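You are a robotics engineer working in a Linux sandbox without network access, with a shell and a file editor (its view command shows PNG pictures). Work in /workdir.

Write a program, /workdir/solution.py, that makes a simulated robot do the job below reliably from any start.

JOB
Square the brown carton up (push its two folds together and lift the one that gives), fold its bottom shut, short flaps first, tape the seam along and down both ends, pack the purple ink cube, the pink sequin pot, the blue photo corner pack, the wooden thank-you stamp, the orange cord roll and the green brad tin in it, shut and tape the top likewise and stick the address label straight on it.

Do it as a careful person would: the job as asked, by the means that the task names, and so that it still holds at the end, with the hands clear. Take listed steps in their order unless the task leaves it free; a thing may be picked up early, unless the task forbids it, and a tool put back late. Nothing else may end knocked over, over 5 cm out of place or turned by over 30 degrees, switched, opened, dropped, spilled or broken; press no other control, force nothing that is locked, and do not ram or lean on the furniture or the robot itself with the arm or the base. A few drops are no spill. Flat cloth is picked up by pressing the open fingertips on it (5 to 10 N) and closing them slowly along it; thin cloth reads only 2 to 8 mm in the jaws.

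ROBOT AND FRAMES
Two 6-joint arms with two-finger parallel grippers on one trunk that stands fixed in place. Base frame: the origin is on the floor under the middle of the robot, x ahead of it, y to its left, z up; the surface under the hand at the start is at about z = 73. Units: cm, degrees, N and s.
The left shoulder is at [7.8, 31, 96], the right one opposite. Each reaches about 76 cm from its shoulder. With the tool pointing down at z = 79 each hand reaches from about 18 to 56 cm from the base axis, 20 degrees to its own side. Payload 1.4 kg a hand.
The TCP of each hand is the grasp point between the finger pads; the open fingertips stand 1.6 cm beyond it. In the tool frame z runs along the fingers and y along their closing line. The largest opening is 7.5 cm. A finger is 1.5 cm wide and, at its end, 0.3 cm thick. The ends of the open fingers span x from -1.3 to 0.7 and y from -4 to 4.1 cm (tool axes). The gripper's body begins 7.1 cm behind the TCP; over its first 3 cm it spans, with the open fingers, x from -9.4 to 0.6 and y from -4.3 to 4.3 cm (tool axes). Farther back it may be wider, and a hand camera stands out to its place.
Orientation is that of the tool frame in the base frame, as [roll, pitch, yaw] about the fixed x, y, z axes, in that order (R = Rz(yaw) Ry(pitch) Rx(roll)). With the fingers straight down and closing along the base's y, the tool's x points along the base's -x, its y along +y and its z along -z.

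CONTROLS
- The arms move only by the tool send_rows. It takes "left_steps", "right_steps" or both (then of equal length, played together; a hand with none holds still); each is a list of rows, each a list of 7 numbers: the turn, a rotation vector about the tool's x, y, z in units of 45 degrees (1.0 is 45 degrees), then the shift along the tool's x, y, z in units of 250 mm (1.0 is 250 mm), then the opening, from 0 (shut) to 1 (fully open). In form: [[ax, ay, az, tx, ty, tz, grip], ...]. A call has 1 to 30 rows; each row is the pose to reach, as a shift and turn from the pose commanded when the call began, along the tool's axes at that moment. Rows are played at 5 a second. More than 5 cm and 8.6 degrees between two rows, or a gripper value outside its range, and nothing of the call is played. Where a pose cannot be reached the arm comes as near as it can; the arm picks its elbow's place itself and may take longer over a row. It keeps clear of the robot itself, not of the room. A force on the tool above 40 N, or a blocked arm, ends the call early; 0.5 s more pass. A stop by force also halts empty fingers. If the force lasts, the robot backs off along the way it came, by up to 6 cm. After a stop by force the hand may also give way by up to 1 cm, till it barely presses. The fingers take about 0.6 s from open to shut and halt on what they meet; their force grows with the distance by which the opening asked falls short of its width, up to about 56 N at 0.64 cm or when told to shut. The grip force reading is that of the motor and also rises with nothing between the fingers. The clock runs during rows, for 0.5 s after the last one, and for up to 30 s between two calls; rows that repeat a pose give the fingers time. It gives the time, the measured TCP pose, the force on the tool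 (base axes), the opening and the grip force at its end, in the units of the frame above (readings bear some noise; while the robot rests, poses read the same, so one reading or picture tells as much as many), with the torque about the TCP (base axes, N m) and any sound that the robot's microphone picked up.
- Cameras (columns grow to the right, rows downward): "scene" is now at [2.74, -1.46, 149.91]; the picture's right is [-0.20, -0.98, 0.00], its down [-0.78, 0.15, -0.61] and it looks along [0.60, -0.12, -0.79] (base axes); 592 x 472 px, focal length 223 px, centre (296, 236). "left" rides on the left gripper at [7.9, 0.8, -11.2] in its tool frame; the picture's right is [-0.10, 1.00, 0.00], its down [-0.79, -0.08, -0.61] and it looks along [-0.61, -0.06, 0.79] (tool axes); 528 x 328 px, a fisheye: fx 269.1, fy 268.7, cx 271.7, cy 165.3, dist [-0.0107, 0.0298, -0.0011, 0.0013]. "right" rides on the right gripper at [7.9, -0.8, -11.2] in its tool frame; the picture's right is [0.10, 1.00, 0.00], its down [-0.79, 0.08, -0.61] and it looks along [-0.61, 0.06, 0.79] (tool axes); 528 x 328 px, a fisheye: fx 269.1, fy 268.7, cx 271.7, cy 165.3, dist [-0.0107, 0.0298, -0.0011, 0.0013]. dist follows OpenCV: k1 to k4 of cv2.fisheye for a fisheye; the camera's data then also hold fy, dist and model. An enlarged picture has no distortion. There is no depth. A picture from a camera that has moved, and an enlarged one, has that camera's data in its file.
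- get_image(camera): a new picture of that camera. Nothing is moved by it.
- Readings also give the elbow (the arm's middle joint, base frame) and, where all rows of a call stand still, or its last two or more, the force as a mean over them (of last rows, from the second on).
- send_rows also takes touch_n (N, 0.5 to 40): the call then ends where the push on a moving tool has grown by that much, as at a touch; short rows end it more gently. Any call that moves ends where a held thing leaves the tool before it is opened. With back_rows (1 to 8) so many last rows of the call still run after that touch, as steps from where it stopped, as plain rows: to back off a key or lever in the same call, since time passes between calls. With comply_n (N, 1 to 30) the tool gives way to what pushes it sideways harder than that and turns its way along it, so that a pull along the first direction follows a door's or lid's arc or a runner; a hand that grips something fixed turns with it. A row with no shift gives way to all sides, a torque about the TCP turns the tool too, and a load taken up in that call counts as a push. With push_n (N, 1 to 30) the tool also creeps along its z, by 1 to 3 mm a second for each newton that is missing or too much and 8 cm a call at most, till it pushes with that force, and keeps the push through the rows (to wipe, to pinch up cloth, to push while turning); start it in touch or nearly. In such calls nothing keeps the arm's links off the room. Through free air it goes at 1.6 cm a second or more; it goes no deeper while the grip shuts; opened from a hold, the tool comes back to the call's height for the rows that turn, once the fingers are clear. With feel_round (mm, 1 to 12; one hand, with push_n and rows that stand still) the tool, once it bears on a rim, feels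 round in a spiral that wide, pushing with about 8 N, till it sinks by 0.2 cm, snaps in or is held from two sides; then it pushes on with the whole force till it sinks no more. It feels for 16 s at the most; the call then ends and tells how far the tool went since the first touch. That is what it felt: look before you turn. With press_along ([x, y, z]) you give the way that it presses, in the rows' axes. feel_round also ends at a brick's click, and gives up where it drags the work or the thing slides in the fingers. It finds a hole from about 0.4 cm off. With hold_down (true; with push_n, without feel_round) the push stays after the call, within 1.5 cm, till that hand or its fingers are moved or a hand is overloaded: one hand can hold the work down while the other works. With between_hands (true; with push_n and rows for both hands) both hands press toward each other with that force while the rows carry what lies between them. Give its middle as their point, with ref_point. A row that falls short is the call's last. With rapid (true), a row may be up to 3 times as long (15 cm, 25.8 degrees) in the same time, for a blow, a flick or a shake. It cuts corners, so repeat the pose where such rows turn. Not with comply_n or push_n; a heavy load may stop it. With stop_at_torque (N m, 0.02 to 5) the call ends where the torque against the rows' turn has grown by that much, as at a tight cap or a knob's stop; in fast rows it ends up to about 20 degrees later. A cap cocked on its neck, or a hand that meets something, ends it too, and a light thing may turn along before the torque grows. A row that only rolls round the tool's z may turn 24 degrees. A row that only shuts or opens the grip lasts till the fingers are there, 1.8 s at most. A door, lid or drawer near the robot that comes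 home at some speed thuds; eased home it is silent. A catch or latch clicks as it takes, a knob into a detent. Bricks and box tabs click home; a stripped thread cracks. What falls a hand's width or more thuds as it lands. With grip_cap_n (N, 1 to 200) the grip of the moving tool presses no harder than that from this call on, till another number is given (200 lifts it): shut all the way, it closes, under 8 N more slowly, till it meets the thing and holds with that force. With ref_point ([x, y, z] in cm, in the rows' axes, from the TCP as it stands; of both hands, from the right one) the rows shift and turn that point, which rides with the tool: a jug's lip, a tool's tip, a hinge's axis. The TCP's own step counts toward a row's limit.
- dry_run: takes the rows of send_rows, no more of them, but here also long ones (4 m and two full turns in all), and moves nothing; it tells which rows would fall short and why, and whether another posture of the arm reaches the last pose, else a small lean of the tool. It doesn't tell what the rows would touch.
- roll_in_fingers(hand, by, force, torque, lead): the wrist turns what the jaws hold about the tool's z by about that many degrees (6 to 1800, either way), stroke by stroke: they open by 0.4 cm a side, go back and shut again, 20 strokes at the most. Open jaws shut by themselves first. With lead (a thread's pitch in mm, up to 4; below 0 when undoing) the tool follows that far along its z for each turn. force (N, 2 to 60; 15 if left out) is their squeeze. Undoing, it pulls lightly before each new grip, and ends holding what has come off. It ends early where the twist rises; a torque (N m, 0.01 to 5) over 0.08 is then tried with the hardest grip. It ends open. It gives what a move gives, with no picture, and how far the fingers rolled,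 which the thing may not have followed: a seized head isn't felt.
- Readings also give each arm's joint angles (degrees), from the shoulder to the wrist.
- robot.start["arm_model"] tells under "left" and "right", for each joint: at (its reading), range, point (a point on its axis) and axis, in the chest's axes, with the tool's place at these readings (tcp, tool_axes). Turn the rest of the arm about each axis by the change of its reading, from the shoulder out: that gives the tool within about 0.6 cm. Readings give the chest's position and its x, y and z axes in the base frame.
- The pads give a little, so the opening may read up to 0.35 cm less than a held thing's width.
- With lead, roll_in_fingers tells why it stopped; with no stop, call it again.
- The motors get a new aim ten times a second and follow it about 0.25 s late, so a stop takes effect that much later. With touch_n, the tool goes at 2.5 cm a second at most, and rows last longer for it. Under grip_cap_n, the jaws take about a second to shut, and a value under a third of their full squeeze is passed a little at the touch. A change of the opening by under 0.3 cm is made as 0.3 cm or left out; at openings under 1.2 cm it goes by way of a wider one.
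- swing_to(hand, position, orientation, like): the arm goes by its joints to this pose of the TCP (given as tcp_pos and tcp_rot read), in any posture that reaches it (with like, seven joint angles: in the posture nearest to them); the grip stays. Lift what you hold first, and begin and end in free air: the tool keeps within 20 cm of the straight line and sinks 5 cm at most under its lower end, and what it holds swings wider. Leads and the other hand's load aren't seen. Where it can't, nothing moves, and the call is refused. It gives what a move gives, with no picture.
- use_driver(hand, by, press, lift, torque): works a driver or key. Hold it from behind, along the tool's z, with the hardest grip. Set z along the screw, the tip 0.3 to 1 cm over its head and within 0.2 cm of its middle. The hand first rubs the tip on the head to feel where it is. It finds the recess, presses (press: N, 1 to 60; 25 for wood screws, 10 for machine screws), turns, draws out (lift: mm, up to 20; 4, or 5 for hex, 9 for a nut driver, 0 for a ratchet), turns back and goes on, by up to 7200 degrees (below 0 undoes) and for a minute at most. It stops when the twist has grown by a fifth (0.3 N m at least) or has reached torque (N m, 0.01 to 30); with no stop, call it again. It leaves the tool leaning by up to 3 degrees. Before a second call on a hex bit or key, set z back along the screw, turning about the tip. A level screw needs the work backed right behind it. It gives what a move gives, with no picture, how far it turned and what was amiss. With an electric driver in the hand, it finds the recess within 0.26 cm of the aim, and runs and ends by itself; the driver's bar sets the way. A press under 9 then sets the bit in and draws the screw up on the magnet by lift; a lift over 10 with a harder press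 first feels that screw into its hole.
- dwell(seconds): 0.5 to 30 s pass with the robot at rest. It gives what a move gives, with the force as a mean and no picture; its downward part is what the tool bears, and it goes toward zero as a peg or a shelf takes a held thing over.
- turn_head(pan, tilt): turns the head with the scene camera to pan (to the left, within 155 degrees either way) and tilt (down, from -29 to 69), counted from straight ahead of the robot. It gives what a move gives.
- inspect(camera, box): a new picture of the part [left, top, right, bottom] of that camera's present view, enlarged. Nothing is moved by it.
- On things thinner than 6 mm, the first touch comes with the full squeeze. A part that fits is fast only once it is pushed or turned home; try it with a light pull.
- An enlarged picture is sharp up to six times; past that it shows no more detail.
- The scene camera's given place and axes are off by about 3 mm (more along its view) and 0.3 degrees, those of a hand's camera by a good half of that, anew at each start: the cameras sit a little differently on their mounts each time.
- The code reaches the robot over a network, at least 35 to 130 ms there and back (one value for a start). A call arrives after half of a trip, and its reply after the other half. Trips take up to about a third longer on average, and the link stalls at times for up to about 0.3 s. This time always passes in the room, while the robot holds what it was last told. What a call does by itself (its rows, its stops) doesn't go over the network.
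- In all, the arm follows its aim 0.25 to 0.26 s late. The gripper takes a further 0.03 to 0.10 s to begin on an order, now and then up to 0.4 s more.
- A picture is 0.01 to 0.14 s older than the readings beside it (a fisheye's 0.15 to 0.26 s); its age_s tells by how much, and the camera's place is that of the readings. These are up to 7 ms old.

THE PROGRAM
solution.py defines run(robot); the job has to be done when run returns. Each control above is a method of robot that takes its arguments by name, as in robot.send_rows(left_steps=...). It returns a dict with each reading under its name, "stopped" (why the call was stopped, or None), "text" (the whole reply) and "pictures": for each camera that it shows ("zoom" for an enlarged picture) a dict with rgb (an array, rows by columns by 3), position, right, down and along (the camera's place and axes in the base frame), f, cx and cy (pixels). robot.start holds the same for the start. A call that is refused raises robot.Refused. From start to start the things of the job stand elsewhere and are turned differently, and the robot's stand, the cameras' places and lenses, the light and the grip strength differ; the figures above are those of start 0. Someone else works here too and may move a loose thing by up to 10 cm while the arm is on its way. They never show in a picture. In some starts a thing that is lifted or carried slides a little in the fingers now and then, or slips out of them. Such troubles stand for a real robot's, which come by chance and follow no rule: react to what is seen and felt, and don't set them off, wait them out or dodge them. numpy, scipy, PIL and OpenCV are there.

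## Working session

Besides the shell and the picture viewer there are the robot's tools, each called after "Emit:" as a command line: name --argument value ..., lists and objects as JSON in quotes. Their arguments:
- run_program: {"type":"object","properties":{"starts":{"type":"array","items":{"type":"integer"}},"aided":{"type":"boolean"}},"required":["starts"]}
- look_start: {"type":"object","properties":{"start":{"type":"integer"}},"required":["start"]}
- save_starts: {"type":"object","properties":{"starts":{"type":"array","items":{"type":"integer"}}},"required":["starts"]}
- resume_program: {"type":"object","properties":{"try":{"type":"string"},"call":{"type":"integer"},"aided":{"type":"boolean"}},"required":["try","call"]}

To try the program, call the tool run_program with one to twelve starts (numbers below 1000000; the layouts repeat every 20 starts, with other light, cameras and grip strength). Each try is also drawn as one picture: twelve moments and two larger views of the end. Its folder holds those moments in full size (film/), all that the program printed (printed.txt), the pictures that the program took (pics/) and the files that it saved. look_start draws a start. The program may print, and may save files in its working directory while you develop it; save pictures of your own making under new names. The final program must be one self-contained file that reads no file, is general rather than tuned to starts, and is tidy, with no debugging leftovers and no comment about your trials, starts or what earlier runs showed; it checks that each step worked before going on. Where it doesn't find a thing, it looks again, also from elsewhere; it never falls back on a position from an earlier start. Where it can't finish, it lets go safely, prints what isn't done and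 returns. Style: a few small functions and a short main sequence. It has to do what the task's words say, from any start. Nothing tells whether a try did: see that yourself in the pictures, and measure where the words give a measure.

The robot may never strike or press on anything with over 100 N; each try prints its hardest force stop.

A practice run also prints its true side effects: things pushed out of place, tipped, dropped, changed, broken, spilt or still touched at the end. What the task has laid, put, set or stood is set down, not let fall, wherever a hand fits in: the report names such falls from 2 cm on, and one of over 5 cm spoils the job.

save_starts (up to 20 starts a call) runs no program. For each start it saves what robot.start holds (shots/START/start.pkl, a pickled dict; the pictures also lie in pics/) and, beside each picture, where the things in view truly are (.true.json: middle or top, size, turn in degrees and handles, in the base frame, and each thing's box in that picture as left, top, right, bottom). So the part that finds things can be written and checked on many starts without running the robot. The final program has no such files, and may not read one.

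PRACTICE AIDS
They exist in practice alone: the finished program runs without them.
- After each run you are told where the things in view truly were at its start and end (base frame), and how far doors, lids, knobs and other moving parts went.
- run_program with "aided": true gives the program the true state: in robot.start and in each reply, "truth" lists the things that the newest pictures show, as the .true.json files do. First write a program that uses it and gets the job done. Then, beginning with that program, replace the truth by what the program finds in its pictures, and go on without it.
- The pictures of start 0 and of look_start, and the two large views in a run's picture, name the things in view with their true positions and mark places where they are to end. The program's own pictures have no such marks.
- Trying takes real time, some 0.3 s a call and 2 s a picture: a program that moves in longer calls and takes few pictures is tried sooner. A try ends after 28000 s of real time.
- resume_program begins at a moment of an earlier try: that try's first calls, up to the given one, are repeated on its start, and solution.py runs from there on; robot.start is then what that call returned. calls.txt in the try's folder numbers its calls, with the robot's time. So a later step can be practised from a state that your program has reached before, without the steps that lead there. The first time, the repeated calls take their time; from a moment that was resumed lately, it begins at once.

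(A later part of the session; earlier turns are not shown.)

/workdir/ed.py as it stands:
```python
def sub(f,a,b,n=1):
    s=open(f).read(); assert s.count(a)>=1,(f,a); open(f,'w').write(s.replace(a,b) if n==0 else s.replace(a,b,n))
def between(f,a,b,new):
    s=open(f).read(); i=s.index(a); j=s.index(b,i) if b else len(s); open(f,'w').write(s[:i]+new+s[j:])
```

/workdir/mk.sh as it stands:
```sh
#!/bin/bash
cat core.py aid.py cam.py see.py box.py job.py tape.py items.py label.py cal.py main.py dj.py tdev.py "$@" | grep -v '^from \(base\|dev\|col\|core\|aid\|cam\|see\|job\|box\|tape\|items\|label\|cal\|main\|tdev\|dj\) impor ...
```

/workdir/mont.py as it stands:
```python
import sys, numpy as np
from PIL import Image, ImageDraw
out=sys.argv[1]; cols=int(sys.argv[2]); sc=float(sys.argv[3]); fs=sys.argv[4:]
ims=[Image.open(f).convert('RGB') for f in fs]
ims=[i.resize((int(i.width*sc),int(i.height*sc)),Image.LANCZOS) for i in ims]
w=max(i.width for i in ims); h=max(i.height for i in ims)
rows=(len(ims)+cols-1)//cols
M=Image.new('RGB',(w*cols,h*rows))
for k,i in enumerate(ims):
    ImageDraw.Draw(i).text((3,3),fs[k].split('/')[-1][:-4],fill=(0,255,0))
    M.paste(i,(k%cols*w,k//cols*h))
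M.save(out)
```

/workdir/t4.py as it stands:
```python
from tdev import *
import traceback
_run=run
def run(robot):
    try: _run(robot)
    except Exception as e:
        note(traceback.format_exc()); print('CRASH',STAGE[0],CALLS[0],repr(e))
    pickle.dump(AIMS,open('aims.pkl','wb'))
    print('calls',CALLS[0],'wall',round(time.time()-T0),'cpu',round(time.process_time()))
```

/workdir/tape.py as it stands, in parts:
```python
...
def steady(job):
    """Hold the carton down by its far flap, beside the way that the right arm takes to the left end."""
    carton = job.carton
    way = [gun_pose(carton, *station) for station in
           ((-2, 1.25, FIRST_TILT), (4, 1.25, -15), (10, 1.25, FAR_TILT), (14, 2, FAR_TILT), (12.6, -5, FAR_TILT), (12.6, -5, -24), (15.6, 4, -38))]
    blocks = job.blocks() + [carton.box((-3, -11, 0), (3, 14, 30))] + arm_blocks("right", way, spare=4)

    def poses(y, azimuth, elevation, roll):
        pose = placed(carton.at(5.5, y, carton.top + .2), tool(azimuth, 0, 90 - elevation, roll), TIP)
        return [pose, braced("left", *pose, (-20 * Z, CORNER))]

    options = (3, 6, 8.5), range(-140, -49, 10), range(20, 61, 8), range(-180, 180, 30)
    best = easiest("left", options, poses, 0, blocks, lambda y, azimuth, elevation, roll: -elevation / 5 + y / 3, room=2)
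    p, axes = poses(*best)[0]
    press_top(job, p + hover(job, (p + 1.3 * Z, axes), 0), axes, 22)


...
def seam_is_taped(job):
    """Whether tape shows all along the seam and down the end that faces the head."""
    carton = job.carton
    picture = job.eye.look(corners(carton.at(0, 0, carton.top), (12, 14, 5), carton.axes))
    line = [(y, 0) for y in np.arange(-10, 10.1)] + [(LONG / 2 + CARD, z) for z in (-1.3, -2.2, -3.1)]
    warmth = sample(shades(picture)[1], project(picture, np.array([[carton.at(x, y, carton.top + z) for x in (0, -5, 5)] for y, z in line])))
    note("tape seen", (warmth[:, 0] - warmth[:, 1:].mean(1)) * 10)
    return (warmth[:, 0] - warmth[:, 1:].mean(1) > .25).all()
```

```bash
cd /workdir && python3 - <<'E'
from ed import *
sub('tape.py','range(20, 61, 8), range(-180, 180, 30)','range(20, 61, 8), range(120, 241, 15)')
sub('tape.py',"return (warmth[:, 0] - warmth[:, 1:].mean(1) > .25).all()","return (warmth[:, 0] - warmth[:, 1:].mean(1) > [.07 if z else .25 for _, z in line]).all()")
E
cat off.py | head -80; for d in 101_start1 101_start5 102_start5 103_start0; do echo $d; grep -A8 "held thing left" runs/$d/log.txt | grep -v "^--" | tail -9 | cut -c1-170; done
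```

```text
"""offline reach check: python3 off.py [-v] [layouts]"""
import inspect,sys,builtins,pickle,re,os
os.environ['OMP_NUM_THREADS']='1'
src=open('solution.py').read(); G={}; exec(src,G); globals().update({k:v for k,v in G.items() if k!='__name__'})
LOG=[]; V='-v' in sys.argv
def note(*a):
    if not isinstance(a[0],str): return
    if a[0]=='easiest':
        if inspect.stack()[2].function=='best_grasp' and a[1]=='right': return
        if a[4]<5 or a[6]<.6 or V or inspect.stack()[2].function=='steady': LOG.append(f'{STAGE[0]}/{inspect.stack()[2].function}: easiest {a[1][0]} {str(a[2]).replace('np.float64','')} m{a[4]:.0f} g{a[6]:.1f}')
    elif a[0]=='aside' and a[4]>15: LOG.append(f'{STAGE[0]}: aside {a[1:]}')
    elif a[0]=='TIGHT way' and a[3] not in (0,23) and a[2]<0: LOG.append(f'{STAGE[0]}: tight {a[1]} {a[2]:.1f} @{a[3]}')
WORST={}; N=[0]
def stage(n): N[0]+=1; STAGE[0]=f'{N[0]}{n}'
class FakeArms(Arms):
    def __init__(s):
        s.aim={h:forward(h,PARK[h])[:2] for h in HANDS}; s.grip=dict.fromkeys(HANDS,1.); s.load=dict.fromkeys(HANDS,()); s.reading={'text':''}; s.n=0
    def call(s,name,**k): return {'stopped':None,'text':''}
    def pose(s,h):
        f=sys._getframe(1)
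        while f and f.f_code.co_name not in('meet_folds','press_top','go','hold_seam'): f=f.f_back
        p,R=s.aim[h]
        if f and f.f_code.co_name=='meet_folds' and h=='right' and 'free' in f.f_locals: s.n+=1; return p-J.carton.axes@Y*(.7 if s.n>12 else 0),R
        if f and f.f_code.co_name=='press_top' and 'push' in f.f_locals and h=='left': return f.f_locals['p'],f.f_locals['axes']
        if f and f.f_code.co_name=='hold_seam' and 'push' in f.f_locals and h=='left': return f.f_locals['p'],f.f_locals['axes']
        if f and f.f_code.co_name=='go' and 'pose' in f.f_locals: return f.f_locals['p'],f.f_locals['axes']
        return p,R
    def opening(s,h): return 2.2
    def heard(s,x): return 1
    def force(s,h):
        f=sys._getframe(1); n=f.f_code.co_name
        if n=='press_top': return Z*f.f_locals['push']*1.2
        if n=='squeeze': return Y*SIDE[h]*(9 if f.f_locals['depth']>.3 else 0)
        if n=='pop_open': return -Y*6
        if n=='carry_open': return Z*6
        if n=='lean_over': return Z*7
        if n=='fold_long_flaps' and 'flap' in f.f_locals and 'angle' in f.f_locals: return f.f_locals['flap']*-1
        return np.zeros(3)
    def touch_down(s,h,at,reach=3): s.shift(**{h:-.9*Z}); return s.point(h,at)[2]
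def check_rows(rows):
    B={}; Q={}; who=[f.function for f in inspect.stack()[2:6] if f.function not in('shift','jaws','track','settle','travel','go','squeeze')][0]; st=STAGE[0]+'/'+who
    for h in HANDS:
        r=rows.get(h,[(*A.aim[h],A.grip[h])]); q,m=inverse(h,np.array([x[0] for x in r]),np.array([x[1] for x in r]))
        if h in rows:
            k=(st,h[0]+' margin'); i=m.argmin()
            if m[i]<WORST.get(k,(2,))[0]: WORST[k]=(m[i],r[i][0].round(),q[i].round())
        B[h]=balls(h,q,r[-1][2]); Q[h]=q
        if h in rows:
            bl=J.room.blocks(); g=clearance(*balls(h,q,r[-1][2]),bl); k=(st,h[0]+' room'); i=g.argmin()
            if g[i]<WORST.get(k,(.3,))[0] and who!='take_gun': WORST[k]=(g[i],r[i][0].round(),int(np.argmin([clearance(*balls(h,q[i],r[-1][2]),[b]) for b in bl])))
    D=np.linalg.norm(B['left'][0][:,:,None]-B['right'][0][:,None],axis=-1)-B['left'][1][:,None]-B['right'][1]
    dg=9
    if len(A.load['right'])==4:
        p,R,_=forward('right',Q['right']); gp=np.array([in_hand(vec(3.7+2.8*cos(a),.85+2.8*sin(a),2.85),J.gun_grip) for a in range(0,360,45)]+[in_hand(vec(x,y,2.85),J.gun_grip) for x,y in((13.5,-4.5),(11,-3),(-10,-1.7),(-14,-1.7))])
        gp=p[:,None]+np.einsum('tij,kj->tki',R,gp); dg=(np.linalg.norm(B['left'][0][:,:,None]-gp[:,None],axis=-1)-B['left'][1][:,None]-3).min()
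    for nm,d,lim in (('arms',min(D[:,-8:].min(),D[:,:,-8:].min()),4.5),('hands',D.min(),3),('gun',dg,2)):
        k=(st,nm)
        if d<WORST.get(k,(lim,))[0]: WORST[k]=(d,A.aim['left'][0].round(),A.aim['right'][0].round())
class FakeEye:
    def look(s,p): return J.pic
class Fake(Job):
    def __init__(s): s.tries=0
    def look_round(s): pass
    def locate(s,*g,reach=0): s.carton=g[0]
    def confirm(s): pass
    def locate_gun(s): return s.room.gun
def locate_item(job,item,guess):
    job.neighbours=[]
    if guess is not job.room.tray[0]: return vec(*guess,0)
    t=[t for k,t in job.truth.items() if item.name.split()[0] in k and 'size' in t][0]; yaw=t['yaw']+90*(t['size'][0]>t['size'][1]+.3)
    return vec(*t['centre'][:2],wrap(yaw,180),.4)
def calibrate(job):
    marks=landmarks(job)
    for h in HANDS:
        for q in survey_postures(job,h,marks): job.travel(h,forward(h,q)[:2],1)
        job.park(h)
def fhl(job,axes): return job.arms.point('left',TIP)+axes@X*(LABEL[0]-PINCHED),axes
def lab(job):
    lay_label(job,take_label(job)); press_label(job)
for k in ('flaps_now','state','show','brief','wall_angle','keep','thing','true_roller'): G[k]=lambda *a,**k:''
101_start1
[266] STOPPED stopped in row 16 (right hand): the held thing left the tool; the commanded pose is now the measured one
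[270] SETBACK the tape gun was stopped or lost
[278]  C[37.6, -21.1, 85.6] yaw-53 tilt90 fbf=53 w 90.0
[278] carton (2, 360) [ 43.4 -17. ] 37.3 skew -1.5 fit [72. 68.] moved [ 0.2  0.4 -2.9] err [-0.3 -0.6  0.3]
[278] ==== fold_and_tape wall 1405 cpu 20
[278] easiest right (0, 4) margin 7.0 gap 16.8
[283] -10 [-0.3  2.5 -1.3] [1.3 0.3 0. ] [-0.   0.4 -1.2] [-0.  -0.1  0. ] C[37.6, -21.1, 85.6] -53.0 90 b38 f53
[284] -4 [-0.5  2.6  0.1] [-1.6  0.7 -0.3] [-0.2 -0.2 -0.3] [ 0.  -0.1 -0.1] C[37.6, -21.1, 85.6] -53.0 90 b38 f53
[285] 1 [ 1.4 -2.7  0.7] [-1.3  0.6 -0.8] [-0.  -0.1 -0.2] [0.  0.1 0. ] C[37.6, -21.1, 85.6] -53.0 90 b38 f53
101_start5
[301] STOPPED stopped in row 13 (right hand): the held thing left the tool; the commanded pose is now the measured one
[305] SETBACK the tape gun was stopped or lost
[313]  C[38.1, -22.1, 85.6] yaw-49 tilt90 fbf=53 w 90.0
[313] carton (2, 360) [ 44.6 -17.1] 41.3 skew -2.8 fit [78. 66.] moved [ 0.2 -0.1  0.2] err [ 0.7 -0.   0.3]
[313] ==== fold_and_tape wall 1579 cpu 22
[313] easiest right (0, 4) margin 5.0 gap 17.3
[319] -10 [ 0.2  2.5 -0.8] [ 0.8 -0.9  0.8] [-0.   0.4 -2. ] [-0.   0.1  0. ] C[38.1, -22.1, 85.6] -49.0 90 f53 b53 b8
[320] -4 [-0.6  2.2 -0.7] [-1.9  1.3 -1.9] [-0.1 -0.3 -1. ] [-0.  -0.1 -0. ] C[38.1, -22.1, 85.6] -49.0 90 f53 b53 b8
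[321] 1 [ 0.5 -0.  -0.7] [-1.6  1.2 -1.2] [ 0.  -0.1 -0.6] [ 0.  -0.1  0. ] C[38.1, -22.1, 85.6] -49.0 90 f53 b53
102_start5
[108] STOPPED stopped in row 22 (right hand): the held thing left the tool; the commanded pose is now the measured one
[109] back grip at [-6.8 21.7 10.8] turn [ -0.4   0.  -53.1] open 0.0 gf 40.1 t 322.0
[112] lies 
[113] Traceback (most recent call last):
  File "solution.py", line 1939, in run
    take_gun(job,WORKING_GRIP); inhand(job,'lifted')
    ~~~~~~~~^^^^^^^^^^^^^^^^^^
  File "solution.py", line 1145, in take_gun
    job.travel("right", above, .8)
103_start0
[382] STOPPED stopped in row 1 (right hand): the held thing left the tool; the commanded pose is now the measured one
[383] TIGHT way left 1.0 0
[387]  C[44.4, -22.4, 85.6] yaw-34 tilt90 fbf=53 w 90.0
[387] carton (2, 280) [ 49.3 -16. ] 55.9 skew -3.8 fit [72. 84.] moved [ 0.6 -0.5 -0.1] err [ 0.7  0.  -0.1]
[388] ==== hold_and_tape wall 1645 cpu 32
[388] easiest left (5.5, 42) margin 23.0 gap 14.5
[394]  C[44.4, -22.4, 85.6] yaw-34 tilt90 lbf=89 fbf=53 bbf=53 rbf=89 w 87.4
[394] carton (2, 280) [ 48.8 -16.8] 60.8 skew 1.6 fit [56.] moved [-0.5 -0.8  4.9] err [ 0.1 -0.8  4.8]
[396] 45 [0.1 5.7 3.9] [ 1.3 -1.2 -0.6] 7.1 C[44.4, -22.4, 85.6] -34.0 90 f53 b53
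```

```bash
cd /workdir && ./mk.sh t4.py && (timeout 500 python3 off.py 2>&1 | grep -i "steady\|layout\|^[0-9]* *$\|error\|Fail" | cut -c1-170 | head -70); ls runs/101_start1/film | tail -3; python3 mont.py /tmp/m.png 2 .8 $(for d in 101_start1 101_start5 102_start5 107_start40; do ls runs/$d/film/*.png | tail -1; done)
```

```text
== layout 0 edge 37.05 flat [ 56.02 -20.12] 5 fit 0.86
   13tape/steady: easiest l (8.5, -100, 36, 195) m18 g1.4
   31tape/steady: easiest l (8.5, -100, 36, 195) m18 g1.5
== layout 1 edge 25.8 flat [ 41.01 -13.07] -16 fit 0.86
   13tape/steady: easiest l (6, -110, 36, 225) m17 g1.7
   31tape/steady: easiest l (8.5, -110, 36, 180) m14 g1.7
== layout 2 edge 36.8 flat [ 54.18 -15.2 ] -8 fit 0.87
   13tape/steady: easiest l (8.5, -100, 36, 195) m17 g1.4
   31tape/steady: easiest l (8.5, -110, 36, 180) m19 g1.5
== layout 3 edge 26.05 flat [ 39.94 -26.83] 15 fit 0.85
   13tape/steady: easiest l (8.5, -110, 36, 210) m35 g1.7
   31tape/steady: easiest l (8.5, -90, 36, 225) m27 g1.7
== layout 4 edge 30.55 flat [ 48.65 -13.47] 1 fit 0.86
   13tape/steady: easiest l (6, -110, 36, 225) m17 g1.7
   31tape/steady: easiest l (8.5, -120, 36, 195) m20 g1.8
== layout 5 edge 26.55 flat [ 51.04 -16.5 ] 2 fit 0.85
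   13tape/steady: easiest l (6, -110, 36, 225) m17 g1.7
   31tape/steady: easiest l (8.5, -120, 44, 195) m21 g1.7
== layout 6 edge 19.8 flat [ 35.55 -14.54] 12 fit 0.81
   13tape/steady: easiest l (6, -110, 36, 225) m17 g1.7
   31tape/steady: easiest l (8.5, -120, 44, 210) m11 g1.9
== layout 7 edge 26.8 flat [ 49.52 -19.81] -20 fit 0.87
   13tape/steady: easiest l (6, -110, 36, 225) m17 g1.7
   31tape/steady: easiest l (8.5, -120, 36, 195) m20 g1.8
== layout 8 edge 30.55 flat [ 50.7  -11.69] 0 fit 0.84
   13tape/steady: easiest l (6, -110, 36, 225) m17 g1.7
   31tape/steady: easiest l (8.5, -120, 36, 195) m20 g1.8
== layout 9 edge 32.3 flat [ 55.78 -14.52] -22 fit 0.86
   13tape/steady: easiest l (8.5, -110, 36, 210) m32 g1.7
   31tape/steady: easiest l (8.5, -110, 36, 180) m15 g1.7
== layout 10 edge 31.05 flat [ 51.07 -16.23] 1 fit 0.86
   13tape/steady: easiest l (6, -110, 36, 225) m16 g1.7
   31tape/steady: easiest l (8.5, -120, 36, 195) m19 g1.8
== layout 11 edge 21.55 flat [ 38.65 -23.91] 3 fit 0.85
   13tape/steady: easiest l (6, -110, 36, 225) m17 g1.7
   31tape/steady: easiest l (8.5, -110, 52, 240) m27 g0.9
== layout 12 edge 26.05 flat [ 46.08 -16.99] -5 fit 0.83
   13tape/steady: easiest l (6, -110, 36, 225) m17 g1.7
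   31tape/steady: easiest l (8.5, -120, 44, 195) m21 g1.7
== layout 13 edge 30.3 flat [ 50.13 -11.2 ] 0 fit 0.85
   13tape/steady: easiest l (6, -110, 36, 225) m17 g1.7
   31tape/steady: easiest l (8.5, -120, 36, 195) m20 g1.8
== layout 14 edge 22.05 flat [ 40.54 -20.45] 9 fit 0.80
   13tape/steady: easiest l (8.5, -110, 36, 210) m35 g1.7
   31tape/steady: easiest l (8.5, -100, 36, 195) m11 g1.5
== layout 15 edge 32.3 flat [ 45.85 -16.58] 30 fit 0.78
   13tape/steady: easiest l (8.5, -110, 36, 210) m32 g1.7
   31tape/steady: easiest l (8.5, -110, 36, 180) m15 g1.7
== layout 16 edge 20.05 flat [ 33.1  -10.14] 6 fit 0.87
   13tape/steady: easiest l (6, -110, 36, 225) m17 g1.7
   31tape/steady: easiest l (8.5, -120, 36, 195) m20 g1.8
== layout 17 edge 20.05 flat [ 35.1  -25.02] -16 fit 0.79
   13tape/steady: easiest l (6, -110, 36, 225) m17 g1.7
   31tape/steady: easiest l (8.5, -110, 52, 240) m27 g0.9
== layout 18 edge 19.8 flat [ 35.58 -11.97] 0 fit 0.85
   13tape/steady: easiest l (6, -110, 36, 225) m17 g1.7
   31tape/steady: easiest l (8.5, -120, 36, 210) m10 g2.0
== layout 19 edge 36.3 flat [ 54.49 -13.89] -14 fit 0.80
   13tape/steady: easiest l (8.5, -110, 36, 180) m17 g1.5
   31tape/steady: easiest l (8.5, -110, 36, 180) m19 g1.6
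09_530s.png
10_730s.png
11_797s.png
```

View /tmp/m.png

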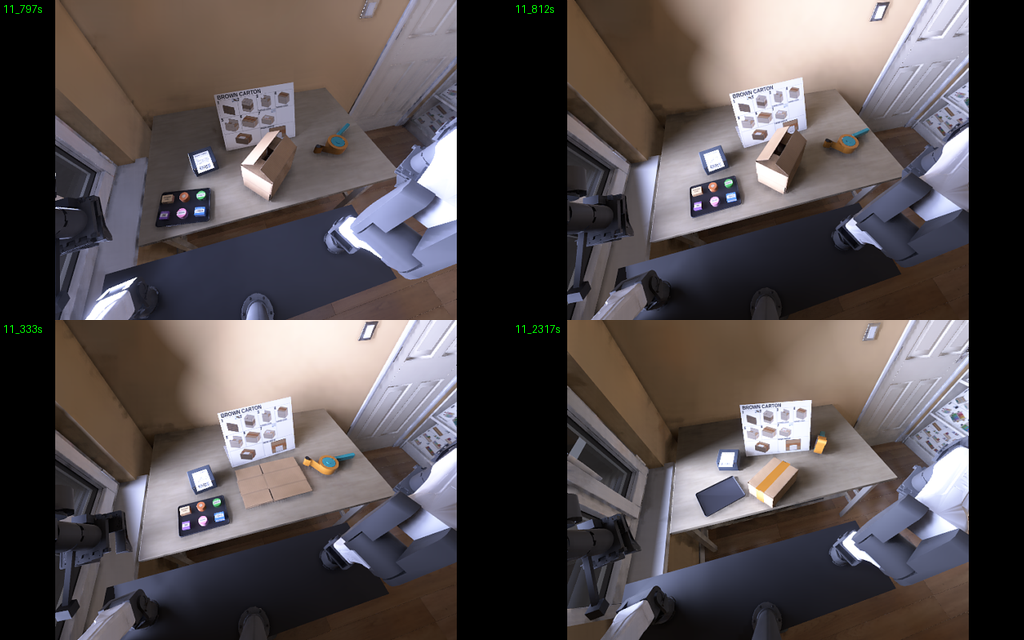

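Emit:
run_program --starts '[44,46,47,49,51,54,55,59]' --aided true

```text
start 44: the program ran to its end; ended at 1465 s after 658 calls; force stops 0; side effects: none; picture: runs/109_start44/film.png
truly, at the start (base frame, cm): brown carton middle [48.8, -13.0, 73.2], turned -90.0 degrees; purple ink cube middle [38.9, 21.3, 74.6], turned -97.0 degrees; brown carton inside top [44.4, -13.0, 80.8], turned -90.0 degrees; pink sequin pot middle [38.5, 13.7, 74.8], turned -92.0 degrees; blue photo corner pack middle [38.1, 6.1, 74.7], turned -96.0 degrees; wooden thank-you stamp middle [46.4, 20.9, 74.7], turned -91.0 degrees; orange cord roll middle [46.1, 13.3, 74.9], turned -95.0 degrees; green brad tin middle [45.7, 5.8, 74.5], turned -90.0 degrees; address label middle [61.4, 14.3, 80.5], turned -110.0 degrees; supplies tray middle [42.3, 13.5, 73.5], turned -93.0 degrees; brown carton front bottom flap middle [39.9, -13.0, 73.2], turned to 0.0 degrees (shut 90.0, open 0.0); brown carton left bottom flap middle [40.3, -9.5, 73.8], turned to 0.0 degrees (shut 90.0, open 0.0); brown carton back bottom flap middle [40.0, -28.0, 74.1], turned to 0.0 degrees (shut 90.0, open 0.0); brown carton left wall middle [48.8, -9.5, 73.8], turned to 2.0 degrees (shut 90.0, open 0.0); brown carton back wall middle [48.9, -28.0, 74.1], turned to 178.0 degrees (shut 90.0, open 0.0); label feeder middle [63.9, 13.4, 76.7], turned -110.0 degrees
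truly, at the end (base frame, cm): brown carton middle [47.9, -14.6, 78.2], turned -54.0 degrees; purple ink cube middle [42.3, -11.0, 74.9], turned -48.0 degrees; brown carton inside top [41.7, -19.1, 73.8], turned -54.0 degrees; pink sequin pot middle [45.5, -26.4, 75.1], turned 24.0 degrees; blue photo corner pack middle [37.8, -16.4, 75.0], turned 117.0 degrees; wooden thank-you stamp middle [46.9, -17.8, 75.0], turned 43.0 degrees; orange cord roll middle [44.3, -15.6, 74.9], turned -18.0 degrees; green brad tin middle [41.4, -21.1, 74.5], turned -118.0 degrees; address label middle [61.4, 14.3, 80.5], turned -110.0 degrees; window handle middle [44.4, 52.9, 110.7], turned to 0.0 degrees (shut 0.0, open 90.0); brown carton back top flap middle [38.4, -22.3, 85.6], turned to 53.3 degrees (shut 90.0, open 0.0); brown carton back wall middle [35.9, -24.1, 78.2], turned to 92.5 degrees (shut 90.0, open 0.0); supplies tray middle [42.3, 13.3, 73.5], turned -93.0 degrees; brown carton right top flap middle [46.1, -25.4, 83.0], turned to 88.8 degrees (shut 90.0, open 0.0); teal tape gun middle [44.4, -70.9, 75.7], turned 149.0 degrees
truly, parts that move: brown carton front bottom flap turns from 90 (shut) to 0 (open) degrees: 0 at the start, 0 to 90.3 on the way, 90 at the end; brown carton left bottom flap turns from 90 (shut) to 0 (open) degrees: 0 at the start, 0 to 146.4 on the way, 89.7 at the end; brown carton back bottom flap turns from 90 (shut) to 0 (open) degrees: 0 at the start, -14.3 to 90.3 on the way, 90 at the end; brown carton left wall turns from 90 (shut) to 0 (open) degrees: 2 at the start, 2 to 135 on the way, 87.5 at the end; brown carton back wall turns from 90 (shut) to 0 (open) degrees: 178 at the start, 45 to 178 on the way, 92.5 at the end; window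 handle turns from 0 (shut) to 90 (open) degrees: 0 at the start, 0 to 0 on the way, 0 at the end; brown carton left top flap turns from 90 (shut) to 0 (open) degrees: 0 at the start, -1.7 to 148 on the way, 89.8 at the end; brown carton front top flap turns from 90 (shut) to 0 (open) degrees: 0 at the start, -1.1 to 90.3 on the way, 53.3 at the end
A setback in hold_and_tape: the tape gun was stopped or lost
Stopped, because the tape gun is not in view. Not done: shut and tape the top; stick the label on; put the tape gun back
calls 658 wall 1992 cpu 62

start 46: the program ran to its end; ended at 1620 s after 764 calls; force stops 0; side effects: none; picture: runs/109_start46/film.png
truly, at the start (base frame, cm): brown carton middle [35.4, -14.5, 73.2], turned -78.0 degrees; purple ink cube middle [29.2, 24.3, 74.6], turned -94.0 degrees; brown carton inside top [31.0, -15.4, 80.8], turned -78.0 degrees; pink sequin pot middle [29.1, 16.7, 74.8], turned -89.0 degrees; blue photo corner pack middle [29.1, 9.1, 74.7], turned -93.0 degrees; wooden thank-you stamp middle [36.8, 24.2, 74.7], turned -88.0 degrees; orange cord roll middle [36.7, 16.6, 74.9], turned -92.0 degrees; green brad tin middle [36.7, 9.0, 74.5], turned -87.0 degrees; address label middle [49.2, 12.6, 80.5], turned -90.0 degrees; supplies tray middle [32.9, 16.7, 73.5], turned -90.0 degrees; brown carton left bottom flap middle [26.4, -12.8, 73.8], turned to 0.0 degrees (shut 90.0, open 0.0); brown carton left wall middle [34.7, -11.0, 73.8], turned to 2.0 degrees (shut 90.0, open 0.0); brown carton front bottom flap middle [26.7, -16.3, 73.2], turned to 0.0 degrees (shut 90.0, open 0.0); label feeder middle [51.8, 12.6, 76.7], turned -90.0 degrees; brown carton left top flap middle [43.0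, -9.3, 73.8], turned to 0.0 degrees (shut 90.0, open 0.0); brown carton front top flap middle [44.1, -12.6, 73.2], turned to 0.0 degrees (shut 90.0, open 0.0)
truly, at the end (base frame, cm): brown carton middle [48.1, -13.8, 78.2], turned -54.0 degrees; purple ink cube middle [42.2, -10.5, 74.9], turned 131.0 degrees; brown carton inside top [41.9, -18.3, 73.8], turned -54.0 degrees; pink sequin pot middle [44.4, -24.6, 75.1], turned 79.0 degrees; blue photo corner pack middle [38.5, -16.1, 75.0], turned 128.0 degrees; orange cord roll middle [44.4, -14.7, 74.9], turned 149.0 degrees; green brad tin middle [41.4, -20.0, 74.4], turned -98.0 degrees; address label middle [39.1, -20.6, 83.5], turned -143.0 degrees; supplies tray middle [33.1, 16.7, 73.5], turned -90.0 degrees; teal tape gun middle [37.3, -51.3, 75.9], turned 1.0 degrees; brown carton back wall middle [36.1, -23.4, 78.2], turned to 92.5 degrees (shut 90.0, open 0.0); brown carton back top flap middle [39.2, -21.1, 83.3], turned to 90.2 degrees (shut 90.0, open 0.0); brown carton right top flap middle [46.3, -24.6, 82.9], turned to 89.9 degrees (shut 90.0, open 0.0); label feeder middle [51.8, 12.6, 76.7], turned -90.0 degrees
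truly, parts that move: brown carton left bottom flap turns from 90 (shut) to 0 (open) degrees: 0 at the start, 0 to 146.6 on the way, 89.7 at the end; brown carton left wall turns from 90 (shut) to 0 (open) degrees: 2 at the start, 2 to 135 on the way, 87.5 at the end; brown carton front bottom flap turns from 90 (shut) to 0 (open) degrees: 0 at the start, 0 to 90.4 on the way, 90 at the end; brown carton left top flap turns from 90 (shut) to 0 (open) degrees: 0 at the start, -1.6 to 145.8 on the way, 89.9 at the end; brown carton front top flap turns from 90 (shut) to 0 (open) degrees: 0 at the start, -0.1 to 90.3 on the way, 90.2 at the end; window handle turns from 0 (shut) to 90 (open) degrees: 0 at the start, 0 to 0 on the way, 0 at the end; brown carton back bottom flap turns from 90 (shut) to 0 (open) degrees: 0 at the start, -18.1 to 90.3 on the way, 90 at the end; brown carton back wall turns from 90 (shut) to 0 (open) degrees: 178 at the start, 45 to 178 on the way, 92.5 at the end
The carton is packed, taped and labelled.
calls 764 wall 2281 cpu 65

start 47: the program ran to its end; ended at 330 s after 150 calls; force stops 0; side effects: none; picture: runs/109_start47/film.png
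truly, at the start (base frame, cm): brown carton middle [49.3, -18.8, 73.2], turned -110.0 degrees; purple ink cube middle [41.9, 9.0, 74.6], turned 87.0 degrees; brown carton inside top [45.1, -17.3, 80.8], turned -110.0 degrees; pink sequin pot middle [41.8, 16.6, 74.8], turned 92.0 degrees; blue photo corner pack middle [41.7, 24.2, 74.7], turned 88.0 degrees; wooden thank-you stamp middle [34.3, 9.0, 74.7], turned 93.0 degrees; orange cord roll middle [34.2, 16.6, 74.9], turned 89.0 degrees; green brad tin middle [34.1, 24.2, 74.5], turned 94.0 degrees; address label middle [57.9, 13.2, 80.5], turned -80.0 degrees; window handle middle [39.4, 52.9, 110.7], turned to 0.0 degrees (shut 0.0, open 90.0); brown carton left bottom flap middle [42.5, -12.6, 73.8], turned to 0.0 degrees (shut 90.0, open 0.0); brown carton front bottom flap middle [41.0, -15.8, 73.2], turned to 0.0 degrees (shut 90.0, open 0.0); brown carton back bottom flap middle [35.9, -29.9, 74.1], turned to 0.0 degrees (shut 90.0, open 0.0); brown carton left wall middle [50.5, -15.5, 73.8], turned to 2.0 degrees (shut 90.0, open 0.0); brown carton right bottom flap middle [35.0, -33.3, 73.4], turned to -0.0 degrees (shut 90.0, open 0.0); brown carton back wall middle [44.2, -32.9, 74.1], turned to 178.0 degrees (shut 90.0, open 0.0)
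truly, at the end (base frame, cm): brown carton middle [49.4, -19.7, 73.2], turned -111.0 degrees; purple ink cube middle [41.9, 9.0, 74.6], turned 87.0 degrees; brown carton inside top [45.2, -18.1, 80.8], turned -111.0 degrees; pink sequin pot middle [41.8, 16.6, 74.8], turned 92.0 degrees; blue photo corner pack middle [41.7, 24.2, 74.7], turned 88.0 degrees; wooden thank-you stamp middle [34.3, 9.0, 74.7], turned 93.0 degrees; orange cord roll middle [34.2, 16.6, 74.9], turned 89.0 degrees; green brad tin middle [34.1, 24.2, 74.5], turned 94.0 degrees; address label middle [57.9, 13.2, 80.5], turned -80.0 degrees; supplies tray middle [38.0, 16.6, 73.5], turned 91.0 degrees; brown carton right bottom flap middle [34.9, -33.7, 75.0], turned to -0.0 degrees (shut 90.0, open 0.0); brown carton back bottom flap middle [35.9, -30.0, 77.3], turned to 0.0 degrees (shut 90.0, open 0.0); brown carton right wall middle [42.8, -36.8, 75.0], turned to 14.3 degrees (shut 90.0, open 0.0); brown carton back wall middle [44.2, -33.3, 77.3], turned to 165.7 degrees (shut 90.0, open 0.0)
truly, parts that move: window handle turns from 0 (shut) to 90 (open) degrees: 0 at the start, 0 to 0 on the way, 0 at the end; brown carton left bottom flap turns from 90 (shut) to 0 (open) degrees: 0 at the start, 0 to 0 on the way, 0 at the end; brown carton front bottom flap turns from 90 (shut) to 0 (open) degrees: 0 at the start, 0 to 0 on the way, 0 at the end; brown carton back bottom flap turns from 90 (shut) to 0 (open) degrees: 0 at the start, 0 to 0 on the way, 0 at the end; brown carton left wall turns from 90 (shut) to 0 (open) degrees: 2 at the start, 2 to 62.5 on the way, 14.3 at the end; brown carton right bottom flap turns from 90 (shut) to 0 (open) degrees: -0 at the start, -0 to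 -0 on the way, -0 at the end; brown carton back wall turns from 90 (shut) to 0 (open) degrees: 178 at the start, 117.6 to 178 on the way, 165.7 at the end; brown carton left top flap turns from 90 (shut) to 0 (open) degrees: 0 at the start, 0 to 0 on the way, 0 at the end
A setback in square_up: the carton does not open
Stopped, because the carton is not in view. Not done: square the carton up; shut and tape the bottom; turn the carton over; pack the items; shut and tape the top; stick the label on; put the tape gun back
calls 150 wall 421 cpu 15

start 49: the program ran to its end; ended at 434 s after 218 calls; force stops 0; side effects: none; picture: runs/109_start49/film.png
truly, at the start (base frame, cm): purple ink cube middle [40.5, 21.8, 74.6], turned -109.0 degrees; brown carton inside top [51.0, -12.3, 80.8], turned -112.0 degrees; pink sequin pot middle [38.5, 14.4, 74.8], turned -104.0 degrees; blue photo corner pack middle [36.5, 7.1, 74.7], turned -108.0 degrees; wooden thank-you stamp middle [47.8, 19.8, 74.7], turned -103.0 degrees; orange cord roll middle [45.8, 12.5, 74.9], turned -107.0 degrees; green brad tin middle [43.9, 5.1, 74.5], turned -102.0 degrees; address label middle [59.1, 7.6, 80.5], turned -95.0 degrees; brown carton front bottom flap middle [46.9, -10.7, 73.2], turned to 0.0 degrees (shut 90.0, open 0.0); supplies tray middle [42.2, 13.4, 73.5], turned -105.0 degrees; brown carton back bottom flap middle [41.3, -24.6, 74.1], turned to 0.0 degrees (shut 90.0, open 0.0); brown carton left bottom flap middle [48.6, -7.6, 73.8], turned to 0.0 degrees (shut 90.0, open 0.0); brown carton right bottom flap middle [40.4, -28.0, 73.4], turned to -0.0 degrees (shut 90.0, open 0.0); brown carton left wall middle [56.5, -10.8, 73.8], turned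 to 2.0 degrees (shut 90.0, open 0.0); brown carton back wall middle [49.5, -27.9, 74.1], turned to 178.0 degrees (shut 90.0, open 0.0); label feeder middle [61.7, 7.3, 76.7], turned -95.0 degrees
truly, at the end (base frame, cm): brown carton middle [48.8, -28.2, 73.6], turned -116.0 degrees; purple ink cube middle [40.5, 21.8, 74.6], turned -109.0 degrees; brown carton inside top [44.7, -26.5, 81.2], turned -116.0 degrees; pink sequin pot middle [38.5, 14.4, 74.8], turned -104.0 degrees; blue photo corner pack middle [36.5, 7.1, 74.7], turned -108.0 degrees; wooden thank-you stamp middle [47.8, 19.8, 74.7], turned -103.0 degrees; orange cord roll middle [45.8, 12.5, 74.9], turned -107.0 degrees; green brad tin middle [43.9, 5.1, 74.5], turned -102.0 degrees; address label middle [59.1, 7.6, 80.5], turned -95.0 degrees; window handle middle [44.3, 52.9, 110.7], turned to 0.0 degrees (shut 0.0, open 90.0); brown carton back bottom flap middle [34.2, -37.7, 73.9], turned to 0.0 degrees (shut 90.0, open 0.0); brown carton back wall middle [42.2, -41.7, 73.9], turned to 178.0 degrees (shut 90.0, open 0.0); supplies tray middle [42.2, 13.4, 73.5], turned -105.0 degrees; brown carton back top flap middle [50.1, -45.6, 73.9], turned to 0.5 degrees (shut 90.0, open 0.0)
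truly, parts that move: brown carton front bottom flap turns from 90 (shut) to 0 (open) degrees: 0 at the start, 0 to 0.1 on the way, 0.1 at the end; brown carton back bottom flap turns from 90 (shut) to 0 (open) degrees: 0 at the start, 0 to 0 on the way, 0 at the end; brown carton left bottom flap turns from 90 (shut) to 0 (open) degrees: 0 at the start, 0 to 0 on the way, 0 at the end; brown carton right bottom flap turns from 90 (shut) to 0 (open) degrees: -0 at the start, -0 to -0 on the way, 0 at the end; brown carton left wall turns from 90 (shut) to 0 (open) degrees: 2 at the start, 2 to 34.3 on the way, 14.9 at the end; brown carton back wall turns from 90 (shut) to 0 (open) degrees: 178 at the start, 145.7 to 178 on the way, 178 at the end; window handle turns from 0 (shut) to 90 (open) degrees: 0 at the start, 0 to 0 on the way, 0 at the end; brown carton left top flap turns from 90 (shut) to 0 (open) degrees: 0 at the start, 0 to 0 on the way, 0 at the end
A setback in square_up: the carton does not open
A setback in square_up: the carton does not open
Stopped, because the carton is not in view. Not done: square the carton up; shut and tape the bottom; turn the carton over; pack the items; shut and tape the top; stick the label on; put the tape gun back
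calls 218 wall 548 cpu 20

start 51: the program ran to its end; ended at 1725 s after 799 calls; force stops 0; side effects: none; picture: runs/109_start51/film.png
truly, at the start (base frame, cm): brown carton middle [38.7, -24.3, 73.2], turned -88.0 degrees; purple ink cube middle [30.6, 23.1, 74.6], turned -89.0 degrees; brown carton inside top [34.2, -24.5, 80.8], turned -88.0 degrees; pink sequin pot middle [31.2, 15.5, 74.8], turned -84.0 degrees; blue photo corner pack middle [31.8, 8.0, 74.7], turned -88.0 degrees; wooden thank-you stamp middle [38.1, 23.7, 74.7], turned -83.0 degrees; orange cord roll middle [38.8, 16.2, 74.9], turned -87.0 degrees; green brad tin middle [39.4, 8.6, 74.5], turned -82.0 degrees; address label middle [54.5, 6.6, 80.5], turned -91.0 degrees; brown carton left bottom flap middle [30.1, -21.1, 73.8], turned to 0.0 degrees (shut 90.0, open 0.0); brown carton front bottom flap middle [29.8, -24.7, 73.2], turned to 0.1 degrees (shut 90.0, open 0.0); brown carton left wall middle [38.6, -20.8, 73.8], turned to 2.0 degrees (shut 90.0, open 0.0); supplies tray middle [35.0, 15.8, 73.5], turned -85.0 degrees; brown carton left top flap middle [47.1, -20.5, 73.8], turned to 0.0 degrees (shut 90.0, open 0.0); brown carton back bottom flap middle [30.4, -39.6, 74.1], turned to 0.0 degrees (shut 90.0, open 0.0); brown carton front top flap middle [47.6, -24.0, 73.2], turned to 0.1 degrees (shut 90.0, open 0.0)
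truly, at the end (base frame, cm): brown carton middle [47.6, -14.6, 78.2], turned -54.0 degrees; purple ink cube middle [41.4, -9.7, 74.9], turned 124.0 degrees; brown carton inside top [41.3, -19.1, 73.8], turned -54.0 degrees; pink sequin pot middle [43.9, -25.5, 75.1], turned 85.0 degrees; blue photo corner pack middle [38.1, -16.3, 75.0], turned 120.0 degrees; wooden thank-you stamp middle [46.7, -19.2, 75.0], turned -54.0 degrees; orange cord roll middle [44.1, -14.9, 75.1], turned 165.0 degrees; green brad tin middle [41.1, -20.9, 74.4], turned -104.0 degrees; address label middle [38.6, -21.6, 83.5], turned -144.0 degrees; supplies tray middle [35.5, 15.8, 73.5], turned -87.0 degrees; teal tape gun middle [40.2, -60.7, 75.9], turned 15.0 degrees; brown carton back wall middle [35.5, -24.1, 78.2], turned to 92.5 degrees (shut 90.0, open 0.0); brown carton back top flap middle [38.6, -21.8, 83.3], turned to 90.2 degrees (shut 90.0, open 0.0); brown carton right top flap middle [45.7, -25.4, 82.9], turned to 89.9 degrees (shut 90.0, open 0.0)
truly, parts that move: brown carton left bottom flap turns from 90 (shut) to 0 (open) degrees: 0 at the start, 0 to 147.3 on the way, 89.7 at the end; brown carton front bottom flap turns from 90 (shut) to 0 (open) degrees: 0.1 at the start, 0.1 to 90.4 on the way, 90 at the end; brown carton left wall turns from 90 (shut) to 0 (open) degrees: 2 at the start, 2 to 135 on the way, 87.5 at the end; brown carton left top flap turns from 90 (shut) to 0 (open) degrees: 0 at the start, -0.1 to 147.6 on the way, 89.9 at the end; brown carton back bottom flap turns from 90 (shut) to 0 (open) degrees: 0 at the start, -19.8 to 90.3 on the way, 90 at the end; brown carton front top flap turns from 90 (shut) to 0 (open) degrees: 0.1 at the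 start, -0.3 to 90.3 on the way, 90.2 at the end; brown carton back wall turns from 90 (shut) to 0 (open) degrees: 178 at the start, 45 to 178 on the way, 92.5 at the end; brown carton back top flap turns from 90 (shut) to 0 (open) degrees: 0 at the start, -1.1 to 90.4 on the way, 90.2 at the end
A setback in pack: the wooden stamp is not packed
The carton is packed, taped and labelled.
calls 799 wall 2423 cpu 69

start 54: the program ran to its end; ended at 1608 s after 775 calls; force stops 0; side effects: none; picture: runs/109_start54/film.png
truly, at the start (base frame, cm): brown carton middle [39.7, -20.1, 73.2], turned -81.0 degrees; purple ink cube middle [34.2, 18.6, 74.6], turned -109.0 degrees; brown carton inside top [35.3, -20.8, 80.8], turned -81.0 degrees; pink sequin pot middle [32.2, 11.3, 74.8], turned -104.0 degrees; blue photo corner pack middle [30.2, 3.9, 74.7], turned -108.0 degrees; wooden thank-you stamp middle [41.5, 16.6, 74.7], turned -103.0 degrees; orange cord roll middle [39.5, 9.3, 74.9], turned -107.0 degrees; green brad tin middle [37.6, 2.0, 74.5], turned -102.0 degrees; address label middle [53.7, 5.9, 80.5], turned -84.0 degrees; brown carton left wall middle [39.1, -16.7, 73.8], turned to 2.0 degrees (shut 90.0, open 0.0); brown carton left bottom flap middle [30.7, -18.0, 73.8], turned to 0.0 degrees (shut 90.0, open 0.0); supplies tray middle [35.9, 10.3, 73.5], turned -105.0 degrees; brown carton front bottom flap middle [30.9, -21.6, 73.2], turned to 0.0 degrees (shut 90.0, open 0.0); brown carton left top flap middle [47.5, -15.3, 73.8], turned to 0.0 degrees (shut 90.0, open 0.0); brown carton front top flap middle [48.4, -18.7, 73.2], turned to 0.0 degrees (shut 90.0, open 0.0); brown carton back wall middle [42.1,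 -34.9, 74.1], turned to 178.0 degrees (shut 90.0, open 0.0)
truly, at the end (base frame, cm): brown carton middle [48.9, -15.2, 78.2], turned -52.0 degrees; brown carton inside top [42.9, -20.0, 73.8], turned -52.0 degrees; pink sequin pot middle [45.6, -25.6, 75.1], turned 66.0 degrees; blue photo corner pack middle [40.3, -18.6, 74.9], turned -138.0 degrees; wooden thank-you stamp middle [48.7, -19.4, 74.9], turned -53.0 degrees; orange cord roll middle [44.7, -16.6, 75.1], turned -163.0 degrees; green brad tin middle [42.9, -21.5, 74.4], turned -92.0 degrees; address label middle [40.3, -22.4, 83.5], turned -141.0 degrees; teal tape gun middle [40.7, -59.8, 75.9], turned 20.0 degrees; supplies tray middle [36.0, 10.3, 73.5], turned -105.0 degrees; brown carton back wall middle [37.2, -25.2, 78.2], turned to 92.5 degrees (shut 90.0, open 0.0); brown carton back top flap middle [40.2, -22.8, 83.3], turned to 90.2 degrees (shut 90.0, open 0.0); brown carton right top flap middle [47.5, -26.1, 82.9], turned to 89.9 degrees (shut 90.0, open 0.0)
truly, parts that move: brown carton left wall turns from 90 (shut) to 0 (open) degrees: 2 at the start, 2 to 135 on the way, 87.5 at the end; brown carton left bottom flap turns from 90 (shut) to 0 (open) degrees: 0 at the start, 0 to 146.8 on the way, 89.7 at the end; brown carton front bottom flap turns from 90 (shut) to 0 (open) degrees: 0 at the start, -2 to 90.4 on the way, 90 at the end; brown carton left top flap turns from 90 (shut) to 0 (open) degrees: 0 at the start, -1 to 146.9 on the way, 89.9 at the end; brown carton front top flap turns from 90 (shut) to 0 (open) degrees: 0 at the start, -1.8 to 90.3 on the way, 90.2 at the end; brown carton back wall turns from 90 (shut) to 0 (open) degrees: 178 at the start, 45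 to 178 on the way, 92.5 at the end; window handle turns from 0 (shut) to 90 (open) degrees: 0 at the start, 0 to 0 on the way, 0 at the end; brown carton back bottom flap turns from 90 (shut) to 0 (open) degrees: 0 at the start, -18.5 to 90.3 on the way, 90 at the end
The carton is packed, taped and labelled.
calls 775 wall 2334 cpu 70

start 55: the program ran to its end; ended at 1683 s after 777 calls; force stops 0; side effects: none; picture: runs/109_start55/film.png
truly, at the start (base frame, cm): brown carton middle [45.3, -15.8, 73.2], turned -60.0 degrees; purple ink cube middle [50.0, 14.0, 74.6], turned 90.0 degrees; brown carton inside top [41.4, -18.0, 80.8], turned -60.0 degrees; pink sequin pot middle [49.5, 21.6, 74.8], turned 95.0 degrees; blue photo corner pack middle [49.0, 29.2, 74.7], turned 91.0 degrees; wooden thank-you stamp middle [42.5, 13.5, 74.7], turned 96.0 degrees; orange cord roll middle [41.9, 21.0, 74.9], turned 92.0 degrees; green brad tin middle [41.4, 28.6, 74.5], turned 97.0 degrees; address label middle [64.4, 13.7, 80.5], turned -96.0 degrees; brown carton left bottom flap middle [36.2, -17.0, 73.8], turned to 0.0 degrees (shut 90.0, open 0.0); window handle middle [44.4, 52.9, 110.7], turned to 0.0 degrees (shut 0.0, open 90.0); brown carton front bottom flap middle [37.6, -20.2, 73.2], turned to 0.0 degrees (shut 90.0, open 0.0); brown carton left wall middle [43.6, -12.7, 73.8], turned to 2.0 degrees (shut 90.0, open 0.0); brown carton left top flap middle [50.9, -8.5, 73.8], turned to 0.0 degrees (shut 90.0, open 0.0); brown carton front top flap middle [53.0, -11.4, 73.2], turned to 0.0 degrees (shut 90.0, open 0.0); brown carton back bottom flap middle [45.0, -33.2, 74.1], turned to 0.0 degrees (shut 90.0, open 0.0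)
truly, at the end (base frame, cm): brown carton middle [47.8, -15.3, 78.2], turned -55.0 degrees; purple ink cube middle [42.3, -12.1, 74.9], turned -56.0 degrees; brown carton inside top [41.6, -19.7, 73.8], turned -55.0 degrees; pink sequin pot middle [44.4, -26.1, 75.1], turned -145.0 degrees; blue photo corner pack middle [35.4, 9.2, 74.3], turned -50.0 degrees; wooden thank-you stamp middle [38.4, -16.9, 75.0], turned -54.0 degrees; orange cord roll middle [44.6, -16.4, 74.9], turned -71.0 degrees; address label middle [39.3, -22.6, 83.5], turned -144.0 degrees; window handle middle [44.4, 52.9, 110.7], turned to 0.0 degrees (shut 0.0, open 90.0); supplies tray middle [45.1, 20.3, 73.5], turned 96.0 degrees; brown carton back wall middle [35.6, -24.7, 78.2], turned to 92.5 degrees (shut 90.0, open 0.0); brown carton back top flap middle [38.8, -22.5, 83.3], turned to 90.2 degrees (shut 90.0, open 0.0); brown carton right top flap middle [45.8, -26.1, 82.9], turned to 89.9 degrees (shut 90.0, open 0.0)
truly, parts that move: brown carton left bottom flap turns from 90 (shut) to 0 (open) degrees: 0 at the start, 0 to 147.6 on the way, 89.7 at the end; window handle turns from 0 (shut) to 90 (open) degrees: 0 at the start, 0 to 0 on the way, 0 at the end; brown carton front bottom flap turns from 90 (shut) to 0 (open) degrees: 0 at the start, 0 to 90.4 on the way, 90 at the end; brown carton left wall turns from 90 (shut) to 0 (open) degrees: 2 at the start, 2 to 135 on the way, 87.5 at the end; brown carton left top flap turns from 90 (shut) to 0 (open) degrees: 0 at the start, 0 to 146.3 on the way, 89.9 at the end; brown carton front top flap turns from 90 (shut) to 0 (open) degrees: 0 at the start, -0.7 to 90.3 on the way, 90 at the end; brown carton back bottom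 flap turns from 90 (shut) to 0 (open) degrees: 0 at the start, -12.3 to 90.3 on the way, 90 at the end; brown carton back top flap turns from 90 (shut) to 0 (open) degrees: 0 at the start, -0.8 to 90.4 on the way, 90.2 at the end
The carton is packed, taped and labelled.
calls 777 wall 2345 cpu 68

start 59: the program ran to its end; ended at 1649 s after 778 calls; force stops 0; side effects: none; picture: runs/109_start59/film.png
truly, at the start (base frame, cm): brown carton middle [53.8, -13.7, 73.2], turned -104.0 degrees; purple ink cube middle [46.7, 20.4, 74.6], turned -82.0 degrees; brown carton inside top [49.5, -12.6, 80.8], turned -104.0 degrees; pink sequin pot middle [48.2, 12.9, 74.8], turned -77.0 degrees; blue photo corner pack middle [49.8, 5.5, 74.7], turned -81.0 degrees; wooden thank-you stamp middle [54.1, 21.9, 74.7], turned -76.0 degrees; orange cord roll middle [55.7, 14.5, 74.9], turned -80.0 degrees; green brad tin middle [57.2, 7.0, 74.5], turned -75.0 degrees; address label middle [69.3, 8.6, 80.5], turned -103.0 degrees; brown carton back bottom flap middle [41.4, -26.0, 74.1], turned to 0.0 degrees (shut 90.0, open 0.0); brown carton front bottom flap middle [45.2, -11.5, 73.2], turned to 0.0 degrees (shut 90.0, open 0.0); brown carton left bottom flap middle [46.4, -8.2, 73.8], turned to 0.0 degrees (shut 90.0, open 0.0); brown carton right bottom flap middle [40.9, -29.5, 73.4], turned to -0.0 degrees (shut 90.0, open 0.0); window handle middle [49.4, 47.9, 110.7], turned to 0.0 degrees (shut 0.0, open 90.0); brown carton back wall middle [50.0, -28.3, 74.1], turned to 178.0 degrees (shut 90.0, open 0.0); brown carton left wall middle [54.7, -10.3, 73.8], turned to 2.0 degrees (shut 90.0, open 0.0)
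truly, at the end (base frame, cm): brown carton middle [50.7, -14.7, 78.2], turned -51.0 degrees; purple ink cube middle [44.2, -11.8, 74.9], turned -138.0 degrees; brown carton inside top [44.8, -19.6, 73.8], turned -51.0 degrees; pink sequin pot middle [47.9, -25.6, 75.1], turned 85.0 degrees; blue photo corner pack middle [40.7, -16.7, 75.0], turned 129.0 degrees; wooden thank-you stamp middle [50.5, -20.6, 75.0], turned -49.0 degrees; orange cord roll middle [47.4, -15.7, 74.9], turned -136.0 degrees; green brad tin middle [44.4, -21.3, 74.4], turned 172.0 degrees; address label middle [42.3, -21.8, 83.5], turned -140.0 degrees; window handle middle [49.4, 47.9, 110.7], turned to 0.0 degrees (shut 0.0, open 90.0); brown carton back wall middle [38.8, -24.4, 78.2], turned to 89.8 degrees (shut 90.0, open 0.0); brown carton back top flap middle [41.7, -22.0, 83.3], turned to 90.2 degrees (shut 90.0, open 0.0)
truly, parts that move: brown carton back bottom flap turns from 90 (shut) to 0 (open) degrees: 0 at the start, -12.2 to 90.3 on the way, 90 at the end; brown carton front bottom flap turns from 90 (shut) to 0 (open) degrees: 0 at the start, 0 to 90.4 on the way, 90 at the end; brown carton left bottom flap turns from 90 (shut) to 0 (open) degrees: 0 at the start, 0 to 144.6 on the way, 89.7 at the end; brown carton right bottom flap turns from 90 (shut) to 0 (open) degrees: -0 at the start, -0 to 145.2 on the way, 89.7 at the end; window handle turns from 0 (shut) to 90 (open) degrees: 0 at the start, 0 to 0 on the way, 0 at the end; brown carton back wall turns from 90 (shut) to 0 (open) degrees: 178 at the start, 45 to 178 on the way, 89.8 at the end; brown carton left wall turns from 90 (shut) to 0 (open) degrees: 2 at the start, 2 to 135 on the way, 90.2 at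 the end; brown carton left top flap turns from 90 (shut) to 0 (open) degrees: 0 at the start, -0.3 to 146.1 on the way, 89.9 at the end
The carton is packed, taped and labelled.
calls 778 wall 2391 cpu 69
```

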